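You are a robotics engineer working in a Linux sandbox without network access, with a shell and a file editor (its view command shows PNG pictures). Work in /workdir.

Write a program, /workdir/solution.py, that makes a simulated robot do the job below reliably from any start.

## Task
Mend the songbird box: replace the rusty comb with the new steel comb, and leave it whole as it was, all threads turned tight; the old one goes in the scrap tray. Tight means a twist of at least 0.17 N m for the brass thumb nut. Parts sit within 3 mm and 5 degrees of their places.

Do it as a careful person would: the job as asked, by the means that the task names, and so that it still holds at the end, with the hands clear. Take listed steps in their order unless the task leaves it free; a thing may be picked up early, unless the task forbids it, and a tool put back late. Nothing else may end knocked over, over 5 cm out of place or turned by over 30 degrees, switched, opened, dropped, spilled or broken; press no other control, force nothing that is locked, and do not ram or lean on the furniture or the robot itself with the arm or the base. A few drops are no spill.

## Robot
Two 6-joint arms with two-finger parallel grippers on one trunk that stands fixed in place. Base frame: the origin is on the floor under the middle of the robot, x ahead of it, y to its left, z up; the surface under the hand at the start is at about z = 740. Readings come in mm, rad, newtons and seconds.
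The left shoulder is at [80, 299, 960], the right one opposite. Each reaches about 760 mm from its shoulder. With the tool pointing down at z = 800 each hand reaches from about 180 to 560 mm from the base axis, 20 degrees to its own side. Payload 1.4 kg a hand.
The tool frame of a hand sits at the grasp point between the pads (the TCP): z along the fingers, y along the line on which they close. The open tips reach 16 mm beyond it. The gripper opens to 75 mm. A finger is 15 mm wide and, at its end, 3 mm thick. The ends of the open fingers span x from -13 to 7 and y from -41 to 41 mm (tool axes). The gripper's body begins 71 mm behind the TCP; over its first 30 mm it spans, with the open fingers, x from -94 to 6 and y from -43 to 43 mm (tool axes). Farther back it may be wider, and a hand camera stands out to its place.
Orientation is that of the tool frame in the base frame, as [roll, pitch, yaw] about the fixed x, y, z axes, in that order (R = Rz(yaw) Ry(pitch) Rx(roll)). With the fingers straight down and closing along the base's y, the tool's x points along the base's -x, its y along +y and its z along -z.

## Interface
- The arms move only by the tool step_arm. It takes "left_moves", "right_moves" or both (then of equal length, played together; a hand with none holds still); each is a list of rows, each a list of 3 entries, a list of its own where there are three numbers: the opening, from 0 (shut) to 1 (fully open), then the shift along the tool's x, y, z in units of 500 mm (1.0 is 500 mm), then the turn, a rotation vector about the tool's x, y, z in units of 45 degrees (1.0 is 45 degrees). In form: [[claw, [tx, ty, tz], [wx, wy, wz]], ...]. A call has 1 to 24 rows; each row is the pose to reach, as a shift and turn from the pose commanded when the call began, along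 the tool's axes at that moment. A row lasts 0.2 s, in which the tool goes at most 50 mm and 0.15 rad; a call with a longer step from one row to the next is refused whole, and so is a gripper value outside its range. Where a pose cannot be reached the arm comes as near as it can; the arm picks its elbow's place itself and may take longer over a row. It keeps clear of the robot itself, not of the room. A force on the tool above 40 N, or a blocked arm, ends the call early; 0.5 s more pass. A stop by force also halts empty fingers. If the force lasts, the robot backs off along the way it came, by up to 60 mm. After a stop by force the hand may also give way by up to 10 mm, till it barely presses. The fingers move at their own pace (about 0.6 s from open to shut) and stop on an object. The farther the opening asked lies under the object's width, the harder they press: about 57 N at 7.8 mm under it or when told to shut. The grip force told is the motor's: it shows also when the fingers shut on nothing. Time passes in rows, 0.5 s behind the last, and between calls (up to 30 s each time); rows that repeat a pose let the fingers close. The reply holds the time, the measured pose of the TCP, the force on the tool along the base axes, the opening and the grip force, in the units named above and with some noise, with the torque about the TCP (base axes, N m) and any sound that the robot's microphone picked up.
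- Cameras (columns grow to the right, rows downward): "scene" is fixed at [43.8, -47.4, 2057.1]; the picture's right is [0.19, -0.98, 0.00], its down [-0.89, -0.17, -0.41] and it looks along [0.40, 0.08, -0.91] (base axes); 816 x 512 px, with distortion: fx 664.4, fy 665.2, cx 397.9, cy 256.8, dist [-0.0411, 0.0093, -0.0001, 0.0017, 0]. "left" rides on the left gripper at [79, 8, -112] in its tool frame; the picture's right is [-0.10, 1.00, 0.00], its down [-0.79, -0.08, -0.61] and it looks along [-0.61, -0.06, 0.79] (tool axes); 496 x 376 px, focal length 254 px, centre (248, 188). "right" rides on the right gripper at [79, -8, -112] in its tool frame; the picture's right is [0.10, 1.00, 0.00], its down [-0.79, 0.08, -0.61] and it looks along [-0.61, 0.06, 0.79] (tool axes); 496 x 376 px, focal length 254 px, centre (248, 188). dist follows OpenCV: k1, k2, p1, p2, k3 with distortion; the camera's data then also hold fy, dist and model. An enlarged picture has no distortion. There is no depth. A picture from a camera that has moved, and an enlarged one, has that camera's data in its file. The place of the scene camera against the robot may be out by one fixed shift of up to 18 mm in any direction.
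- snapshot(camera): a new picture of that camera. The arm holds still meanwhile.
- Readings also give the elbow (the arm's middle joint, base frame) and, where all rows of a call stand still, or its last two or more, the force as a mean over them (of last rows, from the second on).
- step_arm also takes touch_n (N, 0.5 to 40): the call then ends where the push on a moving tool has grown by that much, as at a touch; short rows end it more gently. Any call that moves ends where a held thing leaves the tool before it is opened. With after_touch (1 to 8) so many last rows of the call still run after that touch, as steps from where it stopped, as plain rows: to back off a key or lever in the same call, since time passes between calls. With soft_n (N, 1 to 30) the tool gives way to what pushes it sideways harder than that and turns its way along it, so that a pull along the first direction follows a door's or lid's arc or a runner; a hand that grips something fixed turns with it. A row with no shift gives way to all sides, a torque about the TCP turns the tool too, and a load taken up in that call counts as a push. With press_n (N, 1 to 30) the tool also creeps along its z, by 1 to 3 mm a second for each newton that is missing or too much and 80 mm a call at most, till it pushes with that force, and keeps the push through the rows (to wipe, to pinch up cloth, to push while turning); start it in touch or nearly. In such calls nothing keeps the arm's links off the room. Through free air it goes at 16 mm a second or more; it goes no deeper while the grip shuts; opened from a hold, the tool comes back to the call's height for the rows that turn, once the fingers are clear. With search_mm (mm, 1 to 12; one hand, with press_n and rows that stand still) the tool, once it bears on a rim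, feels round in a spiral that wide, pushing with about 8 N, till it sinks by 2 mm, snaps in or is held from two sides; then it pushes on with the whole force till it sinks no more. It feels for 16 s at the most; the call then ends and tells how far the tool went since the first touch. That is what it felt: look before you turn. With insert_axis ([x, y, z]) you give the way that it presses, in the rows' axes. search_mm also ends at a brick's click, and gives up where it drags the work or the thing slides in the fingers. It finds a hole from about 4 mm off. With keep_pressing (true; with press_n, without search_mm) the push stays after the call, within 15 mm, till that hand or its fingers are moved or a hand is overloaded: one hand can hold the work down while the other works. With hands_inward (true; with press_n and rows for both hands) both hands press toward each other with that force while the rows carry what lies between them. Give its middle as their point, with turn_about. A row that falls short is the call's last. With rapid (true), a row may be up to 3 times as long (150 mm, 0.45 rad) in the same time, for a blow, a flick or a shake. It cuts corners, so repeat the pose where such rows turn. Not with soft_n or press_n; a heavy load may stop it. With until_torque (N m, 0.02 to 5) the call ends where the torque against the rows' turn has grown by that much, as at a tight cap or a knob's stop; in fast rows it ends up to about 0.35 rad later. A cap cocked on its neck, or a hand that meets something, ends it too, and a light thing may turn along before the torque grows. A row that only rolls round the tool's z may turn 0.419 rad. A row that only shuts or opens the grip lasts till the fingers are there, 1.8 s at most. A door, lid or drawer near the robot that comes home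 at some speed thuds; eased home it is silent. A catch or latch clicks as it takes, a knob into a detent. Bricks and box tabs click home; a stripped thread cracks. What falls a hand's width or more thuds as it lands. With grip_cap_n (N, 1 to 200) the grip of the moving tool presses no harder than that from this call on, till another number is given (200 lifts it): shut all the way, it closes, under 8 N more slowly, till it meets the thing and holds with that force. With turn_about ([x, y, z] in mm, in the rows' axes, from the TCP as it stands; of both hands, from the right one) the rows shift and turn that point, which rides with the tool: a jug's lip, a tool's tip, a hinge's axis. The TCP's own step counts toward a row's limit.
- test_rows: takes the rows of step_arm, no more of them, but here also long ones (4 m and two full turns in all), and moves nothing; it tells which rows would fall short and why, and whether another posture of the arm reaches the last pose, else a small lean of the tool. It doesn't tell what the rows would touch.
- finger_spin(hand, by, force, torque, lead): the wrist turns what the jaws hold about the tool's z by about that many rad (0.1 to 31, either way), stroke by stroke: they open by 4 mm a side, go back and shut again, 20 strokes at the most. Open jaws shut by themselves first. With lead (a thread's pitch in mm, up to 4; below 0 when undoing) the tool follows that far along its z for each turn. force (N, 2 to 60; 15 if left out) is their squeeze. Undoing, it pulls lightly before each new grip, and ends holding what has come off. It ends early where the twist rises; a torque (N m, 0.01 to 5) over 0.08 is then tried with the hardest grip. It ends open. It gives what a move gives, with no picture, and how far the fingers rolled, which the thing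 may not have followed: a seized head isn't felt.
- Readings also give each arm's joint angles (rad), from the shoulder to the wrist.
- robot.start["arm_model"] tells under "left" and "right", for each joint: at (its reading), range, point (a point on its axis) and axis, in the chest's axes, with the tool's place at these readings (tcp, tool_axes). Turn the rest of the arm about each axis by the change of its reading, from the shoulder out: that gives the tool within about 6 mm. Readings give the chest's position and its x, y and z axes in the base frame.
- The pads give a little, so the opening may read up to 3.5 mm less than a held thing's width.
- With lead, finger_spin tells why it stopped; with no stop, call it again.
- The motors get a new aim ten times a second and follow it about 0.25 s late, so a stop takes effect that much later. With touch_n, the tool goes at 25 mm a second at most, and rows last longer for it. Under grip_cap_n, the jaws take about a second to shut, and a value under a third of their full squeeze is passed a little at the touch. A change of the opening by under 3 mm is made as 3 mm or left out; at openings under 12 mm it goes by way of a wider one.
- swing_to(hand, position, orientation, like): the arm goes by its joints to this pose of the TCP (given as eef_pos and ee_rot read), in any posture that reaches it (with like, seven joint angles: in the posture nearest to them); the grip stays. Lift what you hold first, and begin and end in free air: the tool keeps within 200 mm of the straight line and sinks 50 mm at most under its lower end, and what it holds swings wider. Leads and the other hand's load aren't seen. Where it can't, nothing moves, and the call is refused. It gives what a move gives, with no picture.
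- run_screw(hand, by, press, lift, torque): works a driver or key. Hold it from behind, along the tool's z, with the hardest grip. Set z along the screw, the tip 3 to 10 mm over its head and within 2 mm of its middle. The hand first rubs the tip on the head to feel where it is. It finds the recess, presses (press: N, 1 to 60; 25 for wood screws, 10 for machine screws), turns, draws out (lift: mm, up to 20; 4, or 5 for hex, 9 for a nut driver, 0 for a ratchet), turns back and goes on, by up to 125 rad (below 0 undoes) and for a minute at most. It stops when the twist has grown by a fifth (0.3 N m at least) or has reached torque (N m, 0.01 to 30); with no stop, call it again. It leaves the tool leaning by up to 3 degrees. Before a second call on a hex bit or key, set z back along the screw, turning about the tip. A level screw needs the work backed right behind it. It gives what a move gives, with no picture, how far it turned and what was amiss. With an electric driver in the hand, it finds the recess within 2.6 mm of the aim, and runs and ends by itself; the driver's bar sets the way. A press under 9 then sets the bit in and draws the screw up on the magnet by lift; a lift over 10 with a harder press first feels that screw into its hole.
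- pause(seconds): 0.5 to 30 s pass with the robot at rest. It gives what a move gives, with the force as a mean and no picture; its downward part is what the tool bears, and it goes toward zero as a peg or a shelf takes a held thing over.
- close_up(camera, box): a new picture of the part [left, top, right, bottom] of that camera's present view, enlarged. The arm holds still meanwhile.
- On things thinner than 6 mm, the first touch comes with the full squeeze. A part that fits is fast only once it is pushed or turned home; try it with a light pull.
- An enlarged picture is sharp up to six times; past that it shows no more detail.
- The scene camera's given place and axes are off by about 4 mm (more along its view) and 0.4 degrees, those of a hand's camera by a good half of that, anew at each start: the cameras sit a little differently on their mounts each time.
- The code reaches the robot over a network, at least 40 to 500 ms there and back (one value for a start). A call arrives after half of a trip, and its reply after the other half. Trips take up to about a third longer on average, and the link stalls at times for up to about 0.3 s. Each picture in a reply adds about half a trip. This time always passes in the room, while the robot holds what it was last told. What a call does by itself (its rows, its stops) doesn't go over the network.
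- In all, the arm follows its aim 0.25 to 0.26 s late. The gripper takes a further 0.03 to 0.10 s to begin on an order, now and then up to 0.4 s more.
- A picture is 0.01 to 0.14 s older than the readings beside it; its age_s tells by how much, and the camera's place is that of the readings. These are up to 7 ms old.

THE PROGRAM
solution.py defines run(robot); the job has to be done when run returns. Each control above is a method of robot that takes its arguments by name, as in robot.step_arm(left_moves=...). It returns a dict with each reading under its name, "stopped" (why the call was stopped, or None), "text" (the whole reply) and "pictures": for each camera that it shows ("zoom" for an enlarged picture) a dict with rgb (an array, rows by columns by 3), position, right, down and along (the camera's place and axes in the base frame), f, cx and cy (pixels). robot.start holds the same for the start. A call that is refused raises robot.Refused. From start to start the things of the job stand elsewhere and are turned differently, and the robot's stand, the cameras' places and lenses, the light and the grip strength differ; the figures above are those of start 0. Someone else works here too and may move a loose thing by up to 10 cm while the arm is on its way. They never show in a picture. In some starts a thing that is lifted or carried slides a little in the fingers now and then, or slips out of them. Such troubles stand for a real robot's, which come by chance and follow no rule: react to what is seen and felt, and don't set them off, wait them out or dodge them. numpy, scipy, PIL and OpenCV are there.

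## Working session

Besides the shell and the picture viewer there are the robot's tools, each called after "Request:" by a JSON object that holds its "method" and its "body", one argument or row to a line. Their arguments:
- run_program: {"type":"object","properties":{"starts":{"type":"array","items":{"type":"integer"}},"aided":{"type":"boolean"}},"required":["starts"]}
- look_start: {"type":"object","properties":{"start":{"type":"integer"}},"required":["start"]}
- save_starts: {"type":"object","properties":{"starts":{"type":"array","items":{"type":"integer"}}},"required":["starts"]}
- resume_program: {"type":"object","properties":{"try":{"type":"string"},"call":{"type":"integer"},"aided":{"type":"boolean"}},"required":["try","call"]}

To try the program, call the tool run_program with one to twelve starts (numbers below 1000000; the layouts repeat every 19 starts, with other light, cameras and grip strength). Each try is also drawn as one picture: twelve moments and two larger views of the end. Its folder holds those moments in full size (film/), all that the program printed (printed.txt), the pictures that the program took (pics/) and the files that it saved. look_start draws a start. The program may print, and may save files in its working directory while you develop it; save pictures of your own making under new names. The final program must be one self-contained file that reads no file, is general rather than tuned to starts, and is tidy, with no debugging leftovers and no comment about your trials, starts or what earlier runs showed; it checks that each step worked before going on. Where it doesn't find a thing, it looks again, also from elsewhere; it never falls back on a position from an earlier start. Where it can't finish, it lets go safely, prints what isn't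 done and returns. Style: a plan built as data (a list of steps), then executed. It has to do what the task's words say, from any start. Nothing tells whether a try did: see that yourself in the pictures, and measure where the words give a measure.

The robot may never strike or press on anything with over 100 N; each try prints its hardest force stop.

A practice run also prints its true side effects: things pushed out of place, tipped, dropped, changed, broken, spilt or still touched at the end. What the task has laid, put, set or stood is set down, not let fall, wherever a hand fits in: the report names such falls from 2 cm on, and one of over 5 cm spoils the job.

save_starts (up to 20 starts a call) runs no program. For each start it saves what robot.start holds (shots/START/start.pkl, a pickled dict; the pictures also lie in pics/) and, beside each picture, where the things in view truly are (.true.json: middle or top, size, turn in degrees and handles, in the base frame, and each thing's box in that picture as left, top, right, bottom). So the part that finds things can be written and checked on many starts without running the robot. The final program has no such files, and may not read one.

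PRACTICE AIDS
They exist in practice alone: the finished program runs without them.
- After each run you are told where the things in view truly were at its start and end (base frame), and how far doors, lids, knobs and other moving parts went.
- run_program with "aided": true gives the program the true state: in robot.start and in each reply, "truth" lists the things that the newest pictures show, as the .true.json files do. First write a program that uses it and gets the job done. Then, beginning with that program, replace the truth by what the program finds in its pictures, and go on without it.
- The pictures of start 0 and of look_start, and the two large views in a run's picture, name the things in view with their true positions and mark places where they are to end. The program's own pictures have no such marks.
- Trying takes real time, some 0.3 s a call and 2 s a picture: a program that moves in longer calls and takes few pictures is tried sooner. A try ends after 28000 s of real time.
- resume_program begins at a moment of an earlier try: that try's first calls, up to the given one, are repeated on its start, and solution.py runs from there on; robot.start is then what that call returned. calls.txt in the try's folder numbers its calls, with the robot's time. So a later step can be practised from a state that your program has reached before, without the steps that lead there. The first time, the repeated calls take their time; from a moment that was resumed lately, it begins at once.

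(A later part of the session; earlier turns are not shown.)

```bash
cd /workdir && ls && wc -l src/* && cat dev.sh && cat src/a_geom.py src/b_vis.py
```

```text
barfit.py
birdfit.py
cal1.pkl
cal1.py
cal2.py
dev.py
dev.sh
dimfit.py
domefit.py
dv.py
e3.py
e4.py
e5.py
exp1.py
exp2.py
fing.py
fing2.py
fits.py
inner.py
kin.py
lastpics.py
mont.py
pics
reach.py
reach2.py
reach3.py
reach4.py
runs
shots
solution.py
src
start0
v
   88 src/a_geom.py
  319 src/b_vis.py
  256 src/c_hand.py
   81 src/d_parts.py
  443 src/e_job.py
   88 src/z_dev.py
 1275 total
cd /workdir; cat src/[a-y]_*.py src/z_dev.py "$@" > solution.py; python -c "import ast;ast.parse(open('solution.py').read())"
import re

import cv2
import numpy as np
from scipy.optimize import least_squares
from scipy.spatial import ConvexHull
from scipy.spatial.transform import Rotation

DEG = np.pi / 180


# ---------------------------------------------------------------- poses

def rot(vector):
    return Rotation.from_rotvec(vector).as_matrix()


def rotvec(matrix):
    return Rotation.from_matrix(matrix[:3, :3]).as_rotvec()


def pose(position=(0, 0, 0), axes=None):
    T = np.eye(4)
    T[:3, 3] = position
    if axes is not None:
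        T[:3, :3] = axes
    return T


def inv(T):
    return pose(-T[:3, :3].T @ T[:3, 3], T[:3, :3].T)


def apply(T, points):
    return np.asarray(points, float) @ T[:3, :3].T + T[:3, 3]


def nudge(x):
    """The pose for a shift x[:3] and a rotation vector x[3:]."""
    return pose(x[:3], rot(x[3:]))


def as_nudge(T):
    return np.r_[T[:3, 3], rotvec(T)]


def level(x, y, z, yaw=0.0):
    return pose((x, y, z), rot([0, 0, yaw * DEG]))


def heading(T):
    return np.arctan2(T[1, 0] - T[0, 1], T[0, 0] + T[1, 1]) / DEG


def lean(T):
    return np.arccos(np.clip(T[2, 2], -1, 1)) / DEG


def wrap(degrees, period=360.0):
    return (degrees + period / 2) % period - period / 2


def raised(T, height):
    return pose((0, 0, height)) @ T


def tool(position=(0, 0, 0), yaw=0.0, pitch=0.0):
    """A hand that faces along yaw, its fingers swung forward from straight down by pitch."""
    return pose(position, rot([0, 0, yaw * DEG]) @ rot([0, -pitch * DEG, 0]) @ np.diag([-1.0, 1, -1]))


def unit(v):
    return v / np.linalg.norm(v, axis=-1, keepdims=True)


def spread(shift, turn):
    """Covariance of a pose from its errors in mm and degrees, one number or one per axis each."""
    return np.diag(np.r_[np.broadcast_to(shift, 3), np.broadcast_to(turn, 3) * DEG] ** 2 + 1e-12)


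def adjoint(T):
    """Carries a small nudge from the frame T into the frame that T is given in."""
    A = np.zeros((6, 6))
    A[:3, :3] = A[3:, 3:] = T[:3, :3]
    A[:3, 3:] = np.cross(T[:3, 3], T[:3, :3].T).T
    return A


# ---------------------------------------------------------------- shapes

def line(a, b, step):
    a, b = np.asarray(a, float), np.asarray(b, float)
    n = max(2, int(np.linalg.norm(b - a) / step))
    share = (np.arange(n)[:, None] + 0.5) / n
    return a + share * (b - a), np.tile(unit(b - a), (n, 1))


class Solid:
    """A convex body. It hides what lies behind it and shows no edges."""

    skin = 0.12

    def __init__(self, corners):
        self.corners = np.asarray(corners, float)
        self.planes = np.unique(np.round(ConvexHull(self.corners).equations, 6), axis=0)

    def edges(self, eye, step):
        return []

    def hides(self, eye, points):
        start = self.planes[:, :3] @ eye + self.planes[:, 3] + self.skin
        slope = (points - eye) @ self.planes[:, :3].T
        with np.errstate(divide="ignore", invalid="ignore"):
            t = -start / slope
        enter = np.where(slope < 0, t, 0).max(axis=1)
        leave = np.where(slope >= 0, t, 1).min(axis=1)
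        return enter < np.minimum(leave, 1)


class Block(Solid):
    """A cuboid from the corner low to the corner high; with rounded edges only its outline shows."""

    def __init__(self, low, high, rounding=0.0):
        self.low, self.high = np.array(low, float) + rounding, np.array(high, float) - rounding
        self.rounding = rounding
        corners = [[(self.low, self.high)[(k >> i) & 1][i] for i in range(3)] for k in range(8)]
        if rounding:
            ways = unit(np.array([w for w in np.ndindex(3, 3, 3) if w != (1, 1, 1)]) - 1.0)
            corners = [c + rounding * w for c in np.array(corners) for w in ways]
        super().__init__(corners)

    def edges(self, eye, step):
        found, ends = [], (self.low, self.high)
        for i, j, k in ((0, 1, 2), (1, 2, 0), (2, 0, 1)):
            for u, v in np.ndindex(2, 2):
                a = np.zeros(3)
                a[i], a[j], a[k] = self.low[i], ends[u][j], ends[v][k]
                b = a.copy()
                b[i] = self.high[i]
                facing = [(eye[m] - a[m]) * (2 * s - 1) > self.rounding for m, s in ((j, u), (k, v))]
                if not any(facing) or (self.rounding and all(facing)) or b[i] - a[i] < 1:
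                    continue
                out = unit(np.cross(b - a, eye - a))
                out *= self.rounding * np.sign(out[j] * (2 * u - 1) + out[k] * (2 * v - 1))
                found.append(line(a + out, b + out, step))
        return found


class Circle:
    """A level circular edge, such as the rim of a hole."""

    def __init__(self, x, y, z, radius):
        self.centre, self.radius = np.array([x, y, z], float), radius
        self.corners = self.edges(None, radius / 2)[0][0]

    def edges(self, eye, step):
        a = np.linspace(0, 2 * np.pi, max(12, int(2 * np.pi * self.radius / step)), endpoint=False)
        out = np.c_[np.cos(a), np.sin(a), 0 * a]
        return [(self.centre + self.radius * out, np.cross([0, 0, 1], out))]

    def hides(self, eye, points):
        return np.zeros(len(points), bool)


class Drum(Solid):
    """An upright cylinder; rims tells which of its foot and top show as edges."""

    def __init__(self, x, y, foot, top, radius, rims=(True, True), sides=True):
        self.rims = [Circle(x, y, z, radius) for z in (foot, top)]
        self.shown, self.sides, self.radius = rims, sides, radius
        super().__init__(np.vstack([rim.edges(None, radius / 5)[0][0] for rim in self.rims]))

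    def edges(self, eye, step):
        found = [rim.edges(eye, step)[0] for rim, shown in zip(self.rims, self.shown) if shown]
        away = (eye - self.rims[0].centre)[:2]
        distance = np.linalg.norm(away)
        if self.sides and distance > 1.5 * self.radius:
            for sign in (-1, 1):
                a = np.arctan2(away[1], away[0]) + sign * np.arccos(self.radius / distance)
                out = self.radius * np.array([np.cos(a), np.sin(a), 0])
                found.append(line(self.rims[0].centre + out, self.rims[1].centre + out, step))
        return found


class Ball(Solid):
    """A ball of radius 1 round the origin."""

    skin = 0.0

    def __init__(self):
        super().__init__(unit(np.array([w for w in np.ndindex(3, 3, 3) if w != (1, 1, 1)]) - 1.0))

    def edges(self, eye, step):
        near = 1 / np.linalg.norm(eye)
        points, along = Circle(0, 0, near, np.sqrt(1 - near ** 2)).edges(eye, step)[0]
        axes = Rotation.align_vectors([eye], [[0, 0, 1]])[0].as_matrix()
        return [(points @ axes.T, along @ axes.T)]


class Placed:
    """A piece of a shape, stretched by scale and then put at T."""

    def __init__(self, piece, T, scale=(1, 1, 1)):
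        self.piece, self.map, self.scale = piece, T @ np.diag([*scale, 1.0]), np.mean(scale)
        self.back = np.linalg.inv(self.map)
        self.corners = apply(self.map, piece.corners)

    def edges(self, eye, step):
        return [(apply(self.map, points), unit(along @ self.map[:3, :3].T))
                for points, along in self.piece.edges(apply(self.back, eye), step / self.scale)]

    def hides(self, eye, points):
        return self.piece.hides(apply(self.back, eye), apply(self.back, points))


class Lines:
    """Straight edges given by their ends."""

    def __init__(self, *ends):
        self.ends = np.array(ends, float)
        self.corners = self.ends.reshape(-1, 3)

    def edges(self, eye, step):
        return [line(a, b, step) for a, b in self.ends]

    def hides(self, eye, points):
        return np.zeros(len(points), bool)


# ---------------------------------------------------------------- pictures

class View:
    """One picture; mount is the camera's pose in the frame that things are located in."""

    def __init__(self, picture, mount, blockers=()):
        self.rgb, self.mount = picture["rgb"], mount
        self.f, self.centre = float(picture["f"]), np.array([picture["cx"], picture["cy"]]) - 0.5
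        self.size = np.array(self.rgb.shape[1::-1])
        self.tone = np.log(cv2.GaussianBlur(self.rgb.astype(np.float32), (0, 0), 0.7) + 12)
        self.free = np.ones(self.rgb.shape[:2], np.uint8)
        for corners in blockers:
            cv2.fillConvexPoly(self.free, cv2.convexHull(np.int32(self.pixels(corners))), 0)
        self.free = cv2.erode(self.free, np.ones((7, 7), np.uint8), borderValue=0)
        self.cache = {}

    def pixels(self, points):
        local = apply(inv(self.mount), points)
        return local[..., :2] / np.maximum(local[..., 2:], 1) * self.f + self.centre

    def rays(self, pixels):
        pixels = np.asarray(pixels, float)
        local = np.concatenate([(pixels - self.centre) / self.f, np.ones(pixels.shape[:-1] + (1,))], -1)
        return local @ self.mount[:3, :3].T

    def on_plane(self, pixels, frame):
        """Where the pixels meet the xy plane of frame, in that frame."""
        eye = apply(inv(frame), self.mount[:3, 3])
        rays = self.rays(pixels) @ frame[:3, :3]
        return eye - rays * eye[2] / np.minimum(rays[..., 2:], -1e-3)

    @staticmethod
    def read(image, pixels):
        flat = np.float32(pixels).reshape(-1, pixels.shape[-2], 2)
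        out = cv2.remap(image, flat, None, cv2.INTER_LINEAR, borderMode=cv2.BORDER_CONSTANT)
        return out.reshape(pixels.shape[:-1] + image.shape[2:])

    def shows(self, pixels):
        return self.read(self.free * np.float32(1), pixels) > 0.99

    def flow(self, blur):
        """Edge direction as a doubled angle, of length 1 at a clear edge and near 0 in clutter."""
        if 0 not in self.cache:
            gx, gy = (cv2.Sobel(self.tone, cv2.CV_32F, i, 1 - i) / 8 for i in (1, 0))
            xx, yy, xy = (cv2.GaussianBlur((a * b).sum(2), (0, 0), 0.8) for a, b in ((gx, gx), (gy, gy), (gx, gy)))
            self.grain = np.sqrt(np.percentile((xx + yy)[self.free > 0], 35)) if self.free.any() else 1.0
            scale = self.free / (xx + yy + (2.5 * self.grain) ** 2 + 1e-4)
            self.cache[0] = np.float32(np.dstack([(xx - yy) * scale, 2 * xy * scale]))
        if blur not in self.cache:
            self.cache[blur] = cv2.GaussianBlur(self.cache[0], (0, 0), blur) * np.float32(max(1, blur / 1.6))
        return self.cache[blur]


class Marks:
    """Points on the edges of a shape that a view would show, were the shape at T."""

    def __init__(self, view, shape, T, others, gap):
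        self.view = view
        eye = apply(inv(T), view.mount[:3, 3])
        middle = np.vstack([part.corners for part in shape]).mean(axis=0)
        step = gap * np.linalg.norm(eye - middle) / view.f
        edges = [edge for part in shape for edge in part.edges(eye, step)]
        points, along = (np.vstack([edge[i] for edge in edges]) for i in (0, 1))
        edge_of = np.concatenate([np.full(len(edge[0]), i) for i, edge in enumerate(edges)])
        keep = np.ones(len(points), bool)
        for other, place in [(shape, T), *others]:
            to_other = inv(place) @ T
            for part in other:
                keep &= ~part.hides(apply(to_other, eye), apply(to_other, points))
        pixels = view.pixels(apply(T, points))
        way = view.pixels(apply(T, points + 0.1 * step * along)) - pixels
        keep &= view.shows(pixels) & (np.linalg.norm(way, axis=1) > 0.02 * gap)
        self.points, self.edge_of, self.way = points[keep], edge_of[keep], unit(way[keep])
        self.normal = self.way[:, ::-1] * [-1, 1]

    def support(self, T, nudges, blur):
        """For each nudge of T, how well edges in the picture run under the points (a sum)."""
        if not len(self.points):
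            return np.zeros(len(nudges))
        local = inv(self.view.mount) @ T
        axes = np.float32(local[:3, :3] @ rot(nudges[:, 3:]))
        moved = np.float32(self.points) @ axes.transpose(0, 2, 1) + np.float32(apply(local, nudges[:, :3]))[:, None]
        pixels = moved[..., :2] / np.maximum(moved[..., 2:], 1) * self.view.f + self.view.centre
        nx, ny = self.normal.T
        doubled = np.float32(np.c_[nx * nx - ny * ny, 2 * nx * ny])
        return self.view.read(self.view.flow(blur), pixels).reshape(len(nudges), -1) @ doubled.ravel()

    def measure(self, T, reach):
        """The way to the nearest clear edge across each point, its weight, and its slope by a nudge of T."""
        view = self.view
        view.flow(0)
        pixels = view.pixels(apply(T, self.points))
        across = np.arange(-reach - 2, reach + 2.01, 0.5)
        grid = pixels[:, None] + across[:, None] * self.normal[:, None]
        profile = sum(view.read(view.tone, grid + k * self.way[:, None]) for k in (-1.5, 0, 1.5)) / 3
        free = view.shows(grid)
        slope = (profile[:, 2:] - profile[:, :-2]) * (free[:, 2:] & free[:, :-2])[..., None]
        joined = (self.edge_of[1:] == self.edge_of[:-1]) & ((self.way[1:] * self.way[:-1]).sum(1) > 0.98)
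        pooled, count = slope.copy(), np.ones(len(slope))
        for here, there in ((slice(1, None), slice(None, -1)), (slice(None, -1), slice(1, None))):
            pooled[here] += slope[there] * joined[:, None, None]
            count[here] += joined
        strength = np.linalg.norm(pooled, axis=2) / count[:, None]
        before, here, after = strength[:, :-2], strength[:, 1:-1], strength[:, 2:]
        clear = here ** 2 / (here ** 2 + (1.5 * view.grain) ** 2 + 4e-5)
        merit = ((here > before) & (here >= after)) * clear * here ** 0.3 * np.exp(-(across[2:-2] / reach) ** 2)
        at = np.arange(len(merit)), merit.argmax(axis=1)
        bend = np.minimum(before[at] - 2 * here[at] + after[at], -1e-9)
        offset = across[2:-2][at[1]] + np.clip(0.25 * (before[at] - after[at]) / bend, -0.5, 0.5)
        weight = clear[at] ** 2 * (merit[at] > 0)
        rates = [((view.pixels(apply(T @ nudge(1e-4 * e), self.points)) - pixels) * self.normal).sum(1) * 1e4
                 for e in np.eye(6)]
        return offset, weight, np.array(rates).T


class Fit:
    """A shape laid onto the edges in some views, from the guess T with covariance cov (in the shape's axes)."""

    def __init__(self, views, shape, T, cov, others=(), search=True):
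        self.views, self.shape, self.others = views, shape, others
        self.guess, self.prior = T, np.linalg.inv(cov)
        self.T, self.cov, self.score, self.share, self.count = T, cov, 0.0, 0.0, 0
        starts = self.search(cov) if search else [T]
        results = [result for result in map(self.refine, starts) if result]
        if results:
            self.score, self.share, self.count, self.T, self.cov = max(results, key=lambda result: result[0])

    def marks(self, T, gap):
        found = [Marks(view, self.shape, T, self.others, gap) for view in self.views]
        return [marks for marks in found if len(marks.points) > 2]

    def search(self, cov):
        """A few distinct poses with good support, by sampling round the guess ever more finely."""
        marks = self.marks(self.guess, 5)
        if not marks:
            return []
        rates = np.vstack([m.measure(self.guess, 1)[2] for m in marks])
        metric = rates.T @ rates / len(rates)
        blur = float(np.clip(np.sqrt(np.trace(metric @ cov)) / 3, 1, 8))
        random = np.random.default_rng(0)
        pool = np.vstack([np.zeros(6), random.normal(size=(2500, 6)) @ np.linalg.cholesky(cov).T * 1.2])
        for last in (False, False, False, False, True):
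            value = sum(m.support(self.guess, pool, round(blur, 1)) for m in marks)
            value -= 0.002 * len(rates) * np.einsum("ni,ij,nj->n", pool, self.prior, pool)
            if last:
                break
            step = np.linalg.cholesky(np.linalg.inv(2 * self.prior + metric / (0.6 * blur) ** 2))
            best = self.distinct(pool, value, metric, 0.7 * blur, 24)
            pool = np.vstack([best, np.repeat(best, 50, axis=0) + random.normal(size=(50 * len(best), 6)) @ step.T])
            blur = max(1.0, blur * 0.62)
        return [self.guess @ nudge(x) for x in self.distinct(pool, value, metric, 2.0, 3)]

    @staticmethod
    def distinct(pool, value, metric, apart, count):
        pool, chosen = pool[np.argsort(-value)[:600]], []
        while len(pool) and len(chosen) < count:
            chosen.append(pool[0])
            pool = pool[np.einsum("ni,ij,nj->n", pool - pool[0], metric, pool - pool[0]) > apart ** 2]
        return np.array(chosen)

    def refine(self, T):
        for reach in (4, 3, 2, 2):
            marks = self.marks(T, 3)
            if not marks:
                return None
            offset, weight, rates = (np.concatenate(x) for x in zip(*(m.measure(T, reach) for m in marks)))
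            away, x = as_nudge(inv(self.guess) @ T), np.zeros(6)
            for _ in range(6):
                miss = offset - rates @ x
                w = 0.3 * weight / (1 + (miss / (0.35 * reach)) ** 2) ** 2
                info = rates.T @ (rates * w[:, None]) + self.prior
                x = np.linalg.solve(info, rates.T @ (w * offset) - self.prior @ away)
            T = T @ nudge(x)
        hits = (weight * np.exp(-(miss / 0.8) ** 2)).sum()
        away = as_nudge(inv(self.guess) @ T)
        return hits - 0.25 * len(miss) - 0.5 * away @ self.prior @ away, hits / len(miss), len(miss), T, np.linalg.inv(info)
```

```bash
cd /workdir && cat src/c_hand.py src/d_parts.py
```

```text
# ---------------------------------------------------------------- the arm

TABLE = 740.0
FULL_OPENING = 75.0
TIP = 15.5
JOINTS = [0, 1, 3, 4, 5, 6]
FINGER_EDGES = np.array([
    [(6.0, 2.6, 16), (5.8, 7.2, -9)], [(6.0, 8.9, -15), (5.6, 22.1, -46)], [(5.8, 0.4, 15.4), (5.8, 2, 15.4)],
    [(3.8, 0, 15), (-3.2, 0, 15)], [(-6.1, 0, 14), (-22.5, 0, -6)], [(-22.5, 0, -8), (-35.8, 0, -31)]])
FINGER_BODIES = [
    np.array([(6, 0, 15.4), (6, 2.6, 15.4), (-5, 0, 15), (-5, 2.6, 15), (6, 8, -12), (6, 0, -12), (-24, 0, -8),
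              (-24, 8, -12)]),
    np.array([(6, 8, -12), (6, 0, -12), (-23, 0, -7), (-62, 0, -75), (6, 0, -64), (6, 26, -52), (6, 26, -64),
              (-62, 26, -75)])]


def gripper_bodies(width):
    """Corners of convex bodies that cover what the hand's camera sees of its own gripper."""
    bodies = [(body + [0, width / 2, 0]) * [1, side, 1] for body in FINGER_BODIES for side in (-1, 1)]
    slide = [(x, width / 2 + y, z) for x in (7, -20) for y in (-37, 28) for z in (-61, -85)]
    rail = [(7, y, z) for y in (-47, 47) for z in (-70, -125)]
    return bodies + [np.array(slide), np.array(rail)]


def finger_outline(width):
    return [Lines(*[(ends + [0, width / 2, 0]) * [1, side, 1] for ends in FINGER_EDGES for side in (-1, 1)])]


class Trouble(Exception):
    """A step did not work."""


class Kinematics:
    def __init__(self, model, chest):
        self.at, self.limits = np.array(model["at"])[JOINTS], np.array(model["range"])[JOINTS]
        self.points = np.array(model["point"])[JOINTS] + chest
        self.axes = unit(np.array(model["axis"])[JOINTS])
        self.tool = pose(np.add(model["tcp"], chest), Rotation.from_matrix(np.transpose(model["tool_axes"])).as_matrix())
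        self.limits += [0.03, -0.03]
        self.limits[2, 0] = 0.25

    def forward(self, q):
        """The tool's pose, and its nudges (in its own axes) per radian of each joint."""
        T, points, axes = np.eye(4), [], []
        for point, axis, turn in zip(self.points, self.axes, rot(self.axes * (q - self.at)[:, None])):
            points.append(apply(T, point))
            axes.append(T[:3, :3] @ axis)
            T = T @ pose(point - turn @ point, turn)
        T, axes = T @ self.tool, np.array(axes)
        return T, np.hstack([np.cross(axes, T[:3, 3] - points) @ T[:3, :3], axes @ T[:3, :3]]).T

    def inverse(self, T, near=(0, 0.5, 1.3, 0.9, 1.57, 0)):
        """Joint angles for the pose T, and by how many mm they miss it."""
        q = np.array(near)
        scale = np.array([1, 1, 1, 200, 200, 200])
        for _ in range(40):
            now, rates = self.forward(q)
            miss, rates = as_nudge(inv(now) @ T) * scale, rates * scale[:, None]
            if np.linalg.norm(miss) < 0.05:
                break
            slope = rates.T @ miss
            rates = rates * ~((q <= self.limits[:, 0]) & (slope < 0) | (q >= self.limits[:, 1]) & (slope > 0))
            step = np.linalg.solve(rates.T @ rates + 25 * np.eye(6), rates.T @ miss)
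            if np.abs(step).max() < 1e-5:
                break
            q = np.clip(q + step * min(1, 0.4 / np.abs(step).max()), *self.limits.T)
        return q, np.linalg.norm(miss)

    def room(self, T):
        """Radians left to the nearest joint limit at the pose T; below zero where it is out of reach."""
        q, miss = self.inverse(T)
        gaps = np.minimum(q - self.limits[:, 0], self.limits[:, 1] - q) * [1, 1, 0.5, 1, 1, 1]
        return gaps.min() if miss < 0.3 else -miss / 200


class Calibration:
    """A Kalman filter for where the hand truly is beside its readings, and for the places of things.

    Each joint has an offset that varies smoothly with its angle and its load. What that leaves
    unexplained is a local error, which is forgotten as the hand moves away.
    """

    LOCAL = spread(0.9, 0.2)
    OWN = 36

    def __init__(self, kinematics):
        self.kinematics, self.places, self.slots = kinematics, {}, {}
        joint = np.array([[0.8, 1.5, 1.5, 1.5, 1.5, 4.0], [0.5, 1, 1, 1, 0.7, 0.4], [0.5, 1, 1, 1, 0.7, 0.4],
                          [0, 4, 8, 12, 8, 0]]).ravel() * DEG
        self.x = np.zeros(self.OWN)
        self.P = np.diag(np.r_[joint ** 2, np.diag(self.LOCAL), np.diag(spread((1.5, 3, 1.5), 0.3))])
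        self.last = None

    def place(self, name, T, cov):
        """Notes a thing at T and forgets what was known of it."""
        if name not in self.slots:
            self.slots[name] = slice(len(self.x), len(self.x) + 6)
            self.x, self.P = np.pad(self.x, (0, 6)), np.pad(self.P, (0, 6))
        slot, self.places[name] = self.slots[name], T
        self.P[slot], self.P[:, slot] = 0, 0
        self.P[slot, slot] = cov

    def loosen(self, name, cov):
        self.P[self.slots[name], self.slots[name]] += cov

    def features(self, q):
        T, rates = self.kinematics.forward(q)
        load = -T[2, :3] @ (rates[:3] + np.cross(rates[3:].T, [-40, 0, -120]).T) / 1000
        swing = q - [0.2, 0.5, 1.4, 1.0, 1.57, 0]
        terms = (np.ones(6), np.sin(swing), np.cos(swing) - 1, load - [0, 0.42, 0.3, 0.05, 0, 0])
        return T, rates, np.hstack([np.diag(term) for term in terms])

    def error(self, q):
        """The true pose of the hand in the frame of its reading."""
        T, _, features = self.features(q)
        return inv(T) @ self.kinematics.forward(q + features @ self.x[:24])[0] @ nudge(self.x[24:30] + self.x[30:36])

    def moved(self, reading):
        if self.last is not None:
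            step = as_nudge(inv(self.last) @ reading)
            keep = np.exp(-(np.linalg.norm(step[:3]) + 150 * np.linalg.norm(step[3:])) / 250)
            self.x[24:30] *= keep
            self.P[24:30] *= keep
            self.P[:, 24:30] *= keep
            self.P[24:30, 24:30] += (1 - keep ** 2) * self.LOCAL
        self.last = reading

    def expect(self, name, q, reading):
        """A thing's pose in the hand's frame, its covariance, and its slope by the filter's state."""
        T = inv(reading @ self.error(q)) @ self.places[name]
        _, rates, features = self.features(q)
        carry, H = adjoint(inv(T)), np.zeros((6, len(self.x)))
        H[:, :self.OWN] = -carry @ np.hstack([rates @ features, np.eye(6), np.eye(6)])
        H[:, self.slots[name]] = np.eye(6)
        return T, H @ self.P @ H.T + carry @ spread(0.15, 0.08) @ carry.T, H

    def learn(self, fit, H):
        """Takes over a fit that began from what expect gave."""
        gain = self.P @ H.T @ fit.prior
        self.x += gain @ as_nudge(inv(fit.guess) @ fit.T)
        self.P -= gain @ (np.linalg.inv(fit.prior) - fit.cov) @ gain.T
        for name, slot in self.slots.items():
            self.places[name] = self.places[name] @ nudge(self.x[slot])
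        self.x[self.OWN:] = 0


class Arm:
    """One arm, moved and measured in true coordinates."""

    def __init__(self, robot, side):
        self.robot, self.side = robot, side
        self.kinematics = Kinematics(robot.start["arm_model"][side], np.array(robot.start["chest position"]))
        self.calibration = Calibration(self.kinematics)
        self.take(robot.start)
        self.aim, self.opening = self.reading, self.width
        picture = robot.start["pictures"][side]
        self.mount = inv(self.reading) @ camera_pose(picture)
        self.f, self.middle = picture["f"], np.array(picture["rgb"].shape[1::-1]) / 2

    def take(self, reply):
        get = lambda name: reply[f"{self.side}_{name}"]
        self.reply, self.text, self.stopped = reply, reply["text"], reply["stopped"]
        self.reading = pose(get("eef_pos"), Rotation.from_euler("xyz", get("ee_rot")).as_matrix())
        self.q, self.width = np.array(get("joint angles"))[JOINTS], get("gripper_width")
        self.force = np.array(reply.get(f"{self.side}_mean force", get("contact_force")))
        self.calibration.moved(self.reading)

    @property
    def T(self):
        return self.reading @ self.calibration.error(self.q)

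    def as_read(self, T):
        """The reading at which the hand is truly at T."""
        reading = T @ inv(self.calibration.error(self.q))
        q = self.kinematics.inverse(reading)[0]
        q = self.kinematics.inverse(T @ inv(self.calibration.error(q)), q)[0]
        return T @ inv(self.calibration.error(q))

    def room(self, T):
        return self.kinematics.room(self.as_read(T))

    def reachable(self, aims):
        """The aims, each drawn back within the joints' ranges."""
        q, kept = self.q, []
        for aim in aims:
            q, miss = self.kinematics.inverse(aim, q)
            kept.append(aim if miss < 0.3 else self.kinematics.forward(q)[0])
        return kept

    def send(self, aims, openings=None, **options):
        """Plays the aims, one a row. After a stop or a pressing call the aim is where the hand is."""
        rows, aims = [], self.reachable(aims)
        for aim, self.opening in zip(aims, openings or [self.opening] * len(aims)):
            x = as_nudge(inv(self.aim) @ aim)
            rows.append([min(1.0, self.opening / FULL_OPENING), list(x[:3] / 500), list(x[3:] / (45 * DEG))])
        self.take(self.robot.step_arm(**{f"{self.side}_moves": rows}, **options))
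        row = re.search(r"stopped in row (\d+).*lies on the row's line", self.stopped or "")
        if row:
            start, end = [self.aim, *aims][int(row[1]) - 1:int(row[1]) + 1]
            scale = np.array([1, 1, 1, 100, 100, 100])
            way, got = (as_nudge(inv(start) @ T) for T in (end, self.reading))
            self.aim = start @ nudge(way * ((way * scale) @ (got * scale)) / max((way * scale) @ (way * scale), 1e-6))
        else:
            self.aim = self.reading if self.stopped or "out of reach" in self.text or "press_n" in options else aims[-1]

    def glide(self, goals, pace=30.0, rest=1, **options):
        """Runs straight through the goals (as read), pace mm a row."""
        aims, last = [], self.aim
        for goal in goals:
            x = as_nudge(inv(last) @ goal)
            n = int(max(np.linalg.norm(x[:3]) / pace, np.linalg.norm(x[3:]) / min(0.13, pace / 150))) + 1
            aims += [last @ nudge(x * (k + 1) / n) for k in range(n)]
            last = goal
        aims += [last] * rest
        for first in range(0, len(aims), 24):
            self.send(aims[first:first + 24], **options)
            if self.stopped:
                break

    def go(self, *goals, **options):
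        self.glide([self.as_read(goal) for goal in goals], **options)

    def settle(self, goal, within=0.6, tries=5):
        """Creeps to the goal against the joints' friction."""
        wanted = self.as_read(goal)
        for _ in range(tries):
            miss = as_nudge(inv(self.reading) @ wanted)
            if np.linalg.norm(miss[:3]) < within:
                break
            self.send([self.aim @ nudge(0.6 * miss)] * 2)

    def set_opening(self, width, **options):
        self.opening = width
        self.send([self.aim] * 3, **options)

    def view(self, box=None, bare=False):
        """A picture from the hand's camera, or an enlarged part of it, in the hand's frame."""
        if box is None:
            picture = self.robot.snapshot(camera=self.side)["pictures"][self.side]
        else:
            picture = self.robot.close_up(camera=self.side, box=[int(round(v)) for v in box])["pictures"]["zoom"]
        return View(picture, self.mount, () if bare else gripper_bodies(self.width))

    def close_up(self, point, radius):
        """An enlarged picture of what lies within radius of a point in the hand's frame."""
        seen = apply(inv(self.mount), point)
        half = np.clip(radius * self.f / max(seen[2], 1), self.middle[1] / 6, self.middle[1]) * self.middle / self.middle[1]
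        centre = np.clip(seen[:2] / max(seen[2], 1) * self.f + self.middle, half, 2 * self.middle - half)
        return self.view([*centre - half, *centre + half])


def camera_pose(picture):
    axes = np.transpose([picture["right"], picture["down"], picture["along"]])
    return pose(picture["position"], Rotation.from_matrix(axes).as_matrix())




# ---------------------------------------------------------------- the box and its parts
# Every frame has its origin under the middle of the thing. On the box, the label faces -x and the studs stand at +y.

def tipped(y, z, degrees):
    return pose((0, y, z), rot([degrees * DEG, 0, 0]))


def placed(shape, T):
    return [Placed(piece, T) for piece in shape]


STUD_X, STUD_Y, STUD_TOP, POST_TOP = 27.0, 56.0, 73.5, 121.0
THREAD_PITCH = 0.8
BASE = [Block((-64, -93, 0), (64, 93, 26), 5)]
POST = [Drum(0, 0, 33, POST_TOP, 3)]
WORKS = [Block((-45.5, -74.7, 26), (45.5, 74.7, 33), 0.8), Block((-36, 5.6, 33.8), (36, 22.5, 50.7), 8.44),
         Drum(16.2, -47.3, 33, 46.8, 20, (False, True)), Drum(-26, -40, 33, 36.7, 13, (False, True)),
         Block((-38.8, 47, 33), (38.8, 65, 41)), *[Drum(x, STUD_Y, 41, 72.4, 2.55) for x in (-STUD_X, STUD_X)]]
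BOX_BULK = [((-64, -93, 0), (64, 93, 26)), ((-45, -75, 0), (45, 75, 54)), ((-30, 53, 0), (30, 59, STUD_TOP)),
            ((-3, -3, 0), (3, 3, POST_TOP))]
TRAY_BULK = [((-66, -56, 0), (66, 56, 22))]
TRAY_FLOOR = 4.0


class Part:
    """A part of the box.

    The pads take it at the height grip, the fingertips no lower than floor, and then read width. On the box the
    hand faces along yaw with pitch. Raised by free, it is off what it sits on; raised by entry, it begins to fit.
    It looks the same when turned by symmetry degrees (0: by any).
    """

    def __init__(self, shape, seat, grip, floor, width, yaw, pitch, entry, free, symmetry, squeeze=200, along=0):
        self.shape, self.seat, self.grip, self.floor, self.width = shape, pose(seat), grip, floor, width
        self.yaw, self.pitch, self.entry, self.free = yaw, pitch, entry, free
        self.symmetry, self.squeeze, self.along = symmetry, squeeze, along
        corners = np.vstack([piece.corners for piece in shape])
        self.low, self.high = corners.min(axis=0), corners.max(axis=0)
        self.middle, self.radius = (self.low + self.high) / 2, np.linalg.norm(self.high - self.low) / 2

    def grasp(self, yaw, pitch, bank=0.0, along=0.0):
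        """The hand's pose in the part's frame; bank leans it towards one finger."""
        depth = TIP - (self.grip - self.floor - 5.8 * np.sin(pitch * DEG)) / np.cos(pitch * DEG)
        banked = level(0, 0, self.grip, yaw) @ pose((along, 0, 0), rot([bank * DEG, 0, 0]))
        return banked @ tool(pitch=pitch) @ pose((0, 0, -depth))


def holes(height):
    return [Circle(x, 0, height, 3.3) for x in (-STUD_X, STUD_X)]


def nut(x):
    return Part([Drum(0, 0, 4, 14, 12.4), Drum(0, 0, 0, 4, 7), Circle(0, 0, 14, 2.75)], (x, STUD_Y, 63),
                grip=9, floor=2, width=23.3, yaw=0, pitch=13, entry=10.5, free=10.5, symmetry=0)


def comb(pitch, along):
    return Part([Block((-39, -9, 0), (39, 9, 13)), Block((-34.9, -32.4, 0.5), (34.9, -9, 3.4)), *holes(13)],
                (0, STUD_Y, 41), grip=9.5, floor=5, width=17, yaw=0, pitch=pitch, entry=32.5, free=32.5,
                symmetry=360, along=along)


PARTS = {
    "dome": Part([Drum(0, 0, 83, 94, 9), Circle(0, 0, 96, 7), Drum(0, 0, 0.4, 52, 38, (True, False))], (0, 0, 94),
                 grip=89, floor=82, width=17, yaw=0, pitch=27, entry=5, free=58, symmetry=0, squeeze=35),
    "bird": Part([Drum(0, 0, 0, 12.5, 9.5), Placed(Ball(), tipped(0.5, 24.9, -27), (8.6, 13.8, 8.3)),
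                  Placed(Ball(), tipped(-11, 35.2, 0), (6.6, 6.6, 6.6)),
                  Placed(Block((-3.7, -5.6, -1), (3.7, 5.6, 1)), tipped(19.2, 18.4, -12))], (0, 0, 111),
                 grip=7, floor=1.5, width=17.8, yaw=-90, pitch=28, entry=10, free=10, symmetry=360),
    "cover": Part([Block((-53, -82, 0), (53, 82, 68)), Circle(0, 0, 73, 43.3), Circle(0, 0, 73, 39.4),
                   Drum(0, 0, 68, 84, 16)], (0, 0, 26),
                  grip=78, floor=71, width=31, yaw=0, pitch=22, entry=35, free=95, symmetry=180),
    "near nut": nut(-STUD_X),
    "far nut": nut(STUD_X),
    "bar": Part([Block((-39, -8, 0), (39, 8, 9), 1), *holes(8.7)], (0, STUD_Y, 54),
                grip=6, floor=1.8, width=15, yaw=0, pitch=15, entry=19.5, free=19.5, symmetry=180),
    "rusty comb": comb(pitch=36, along=-20),
    "steel comb": comb(pitch=15, along=0),
}
```

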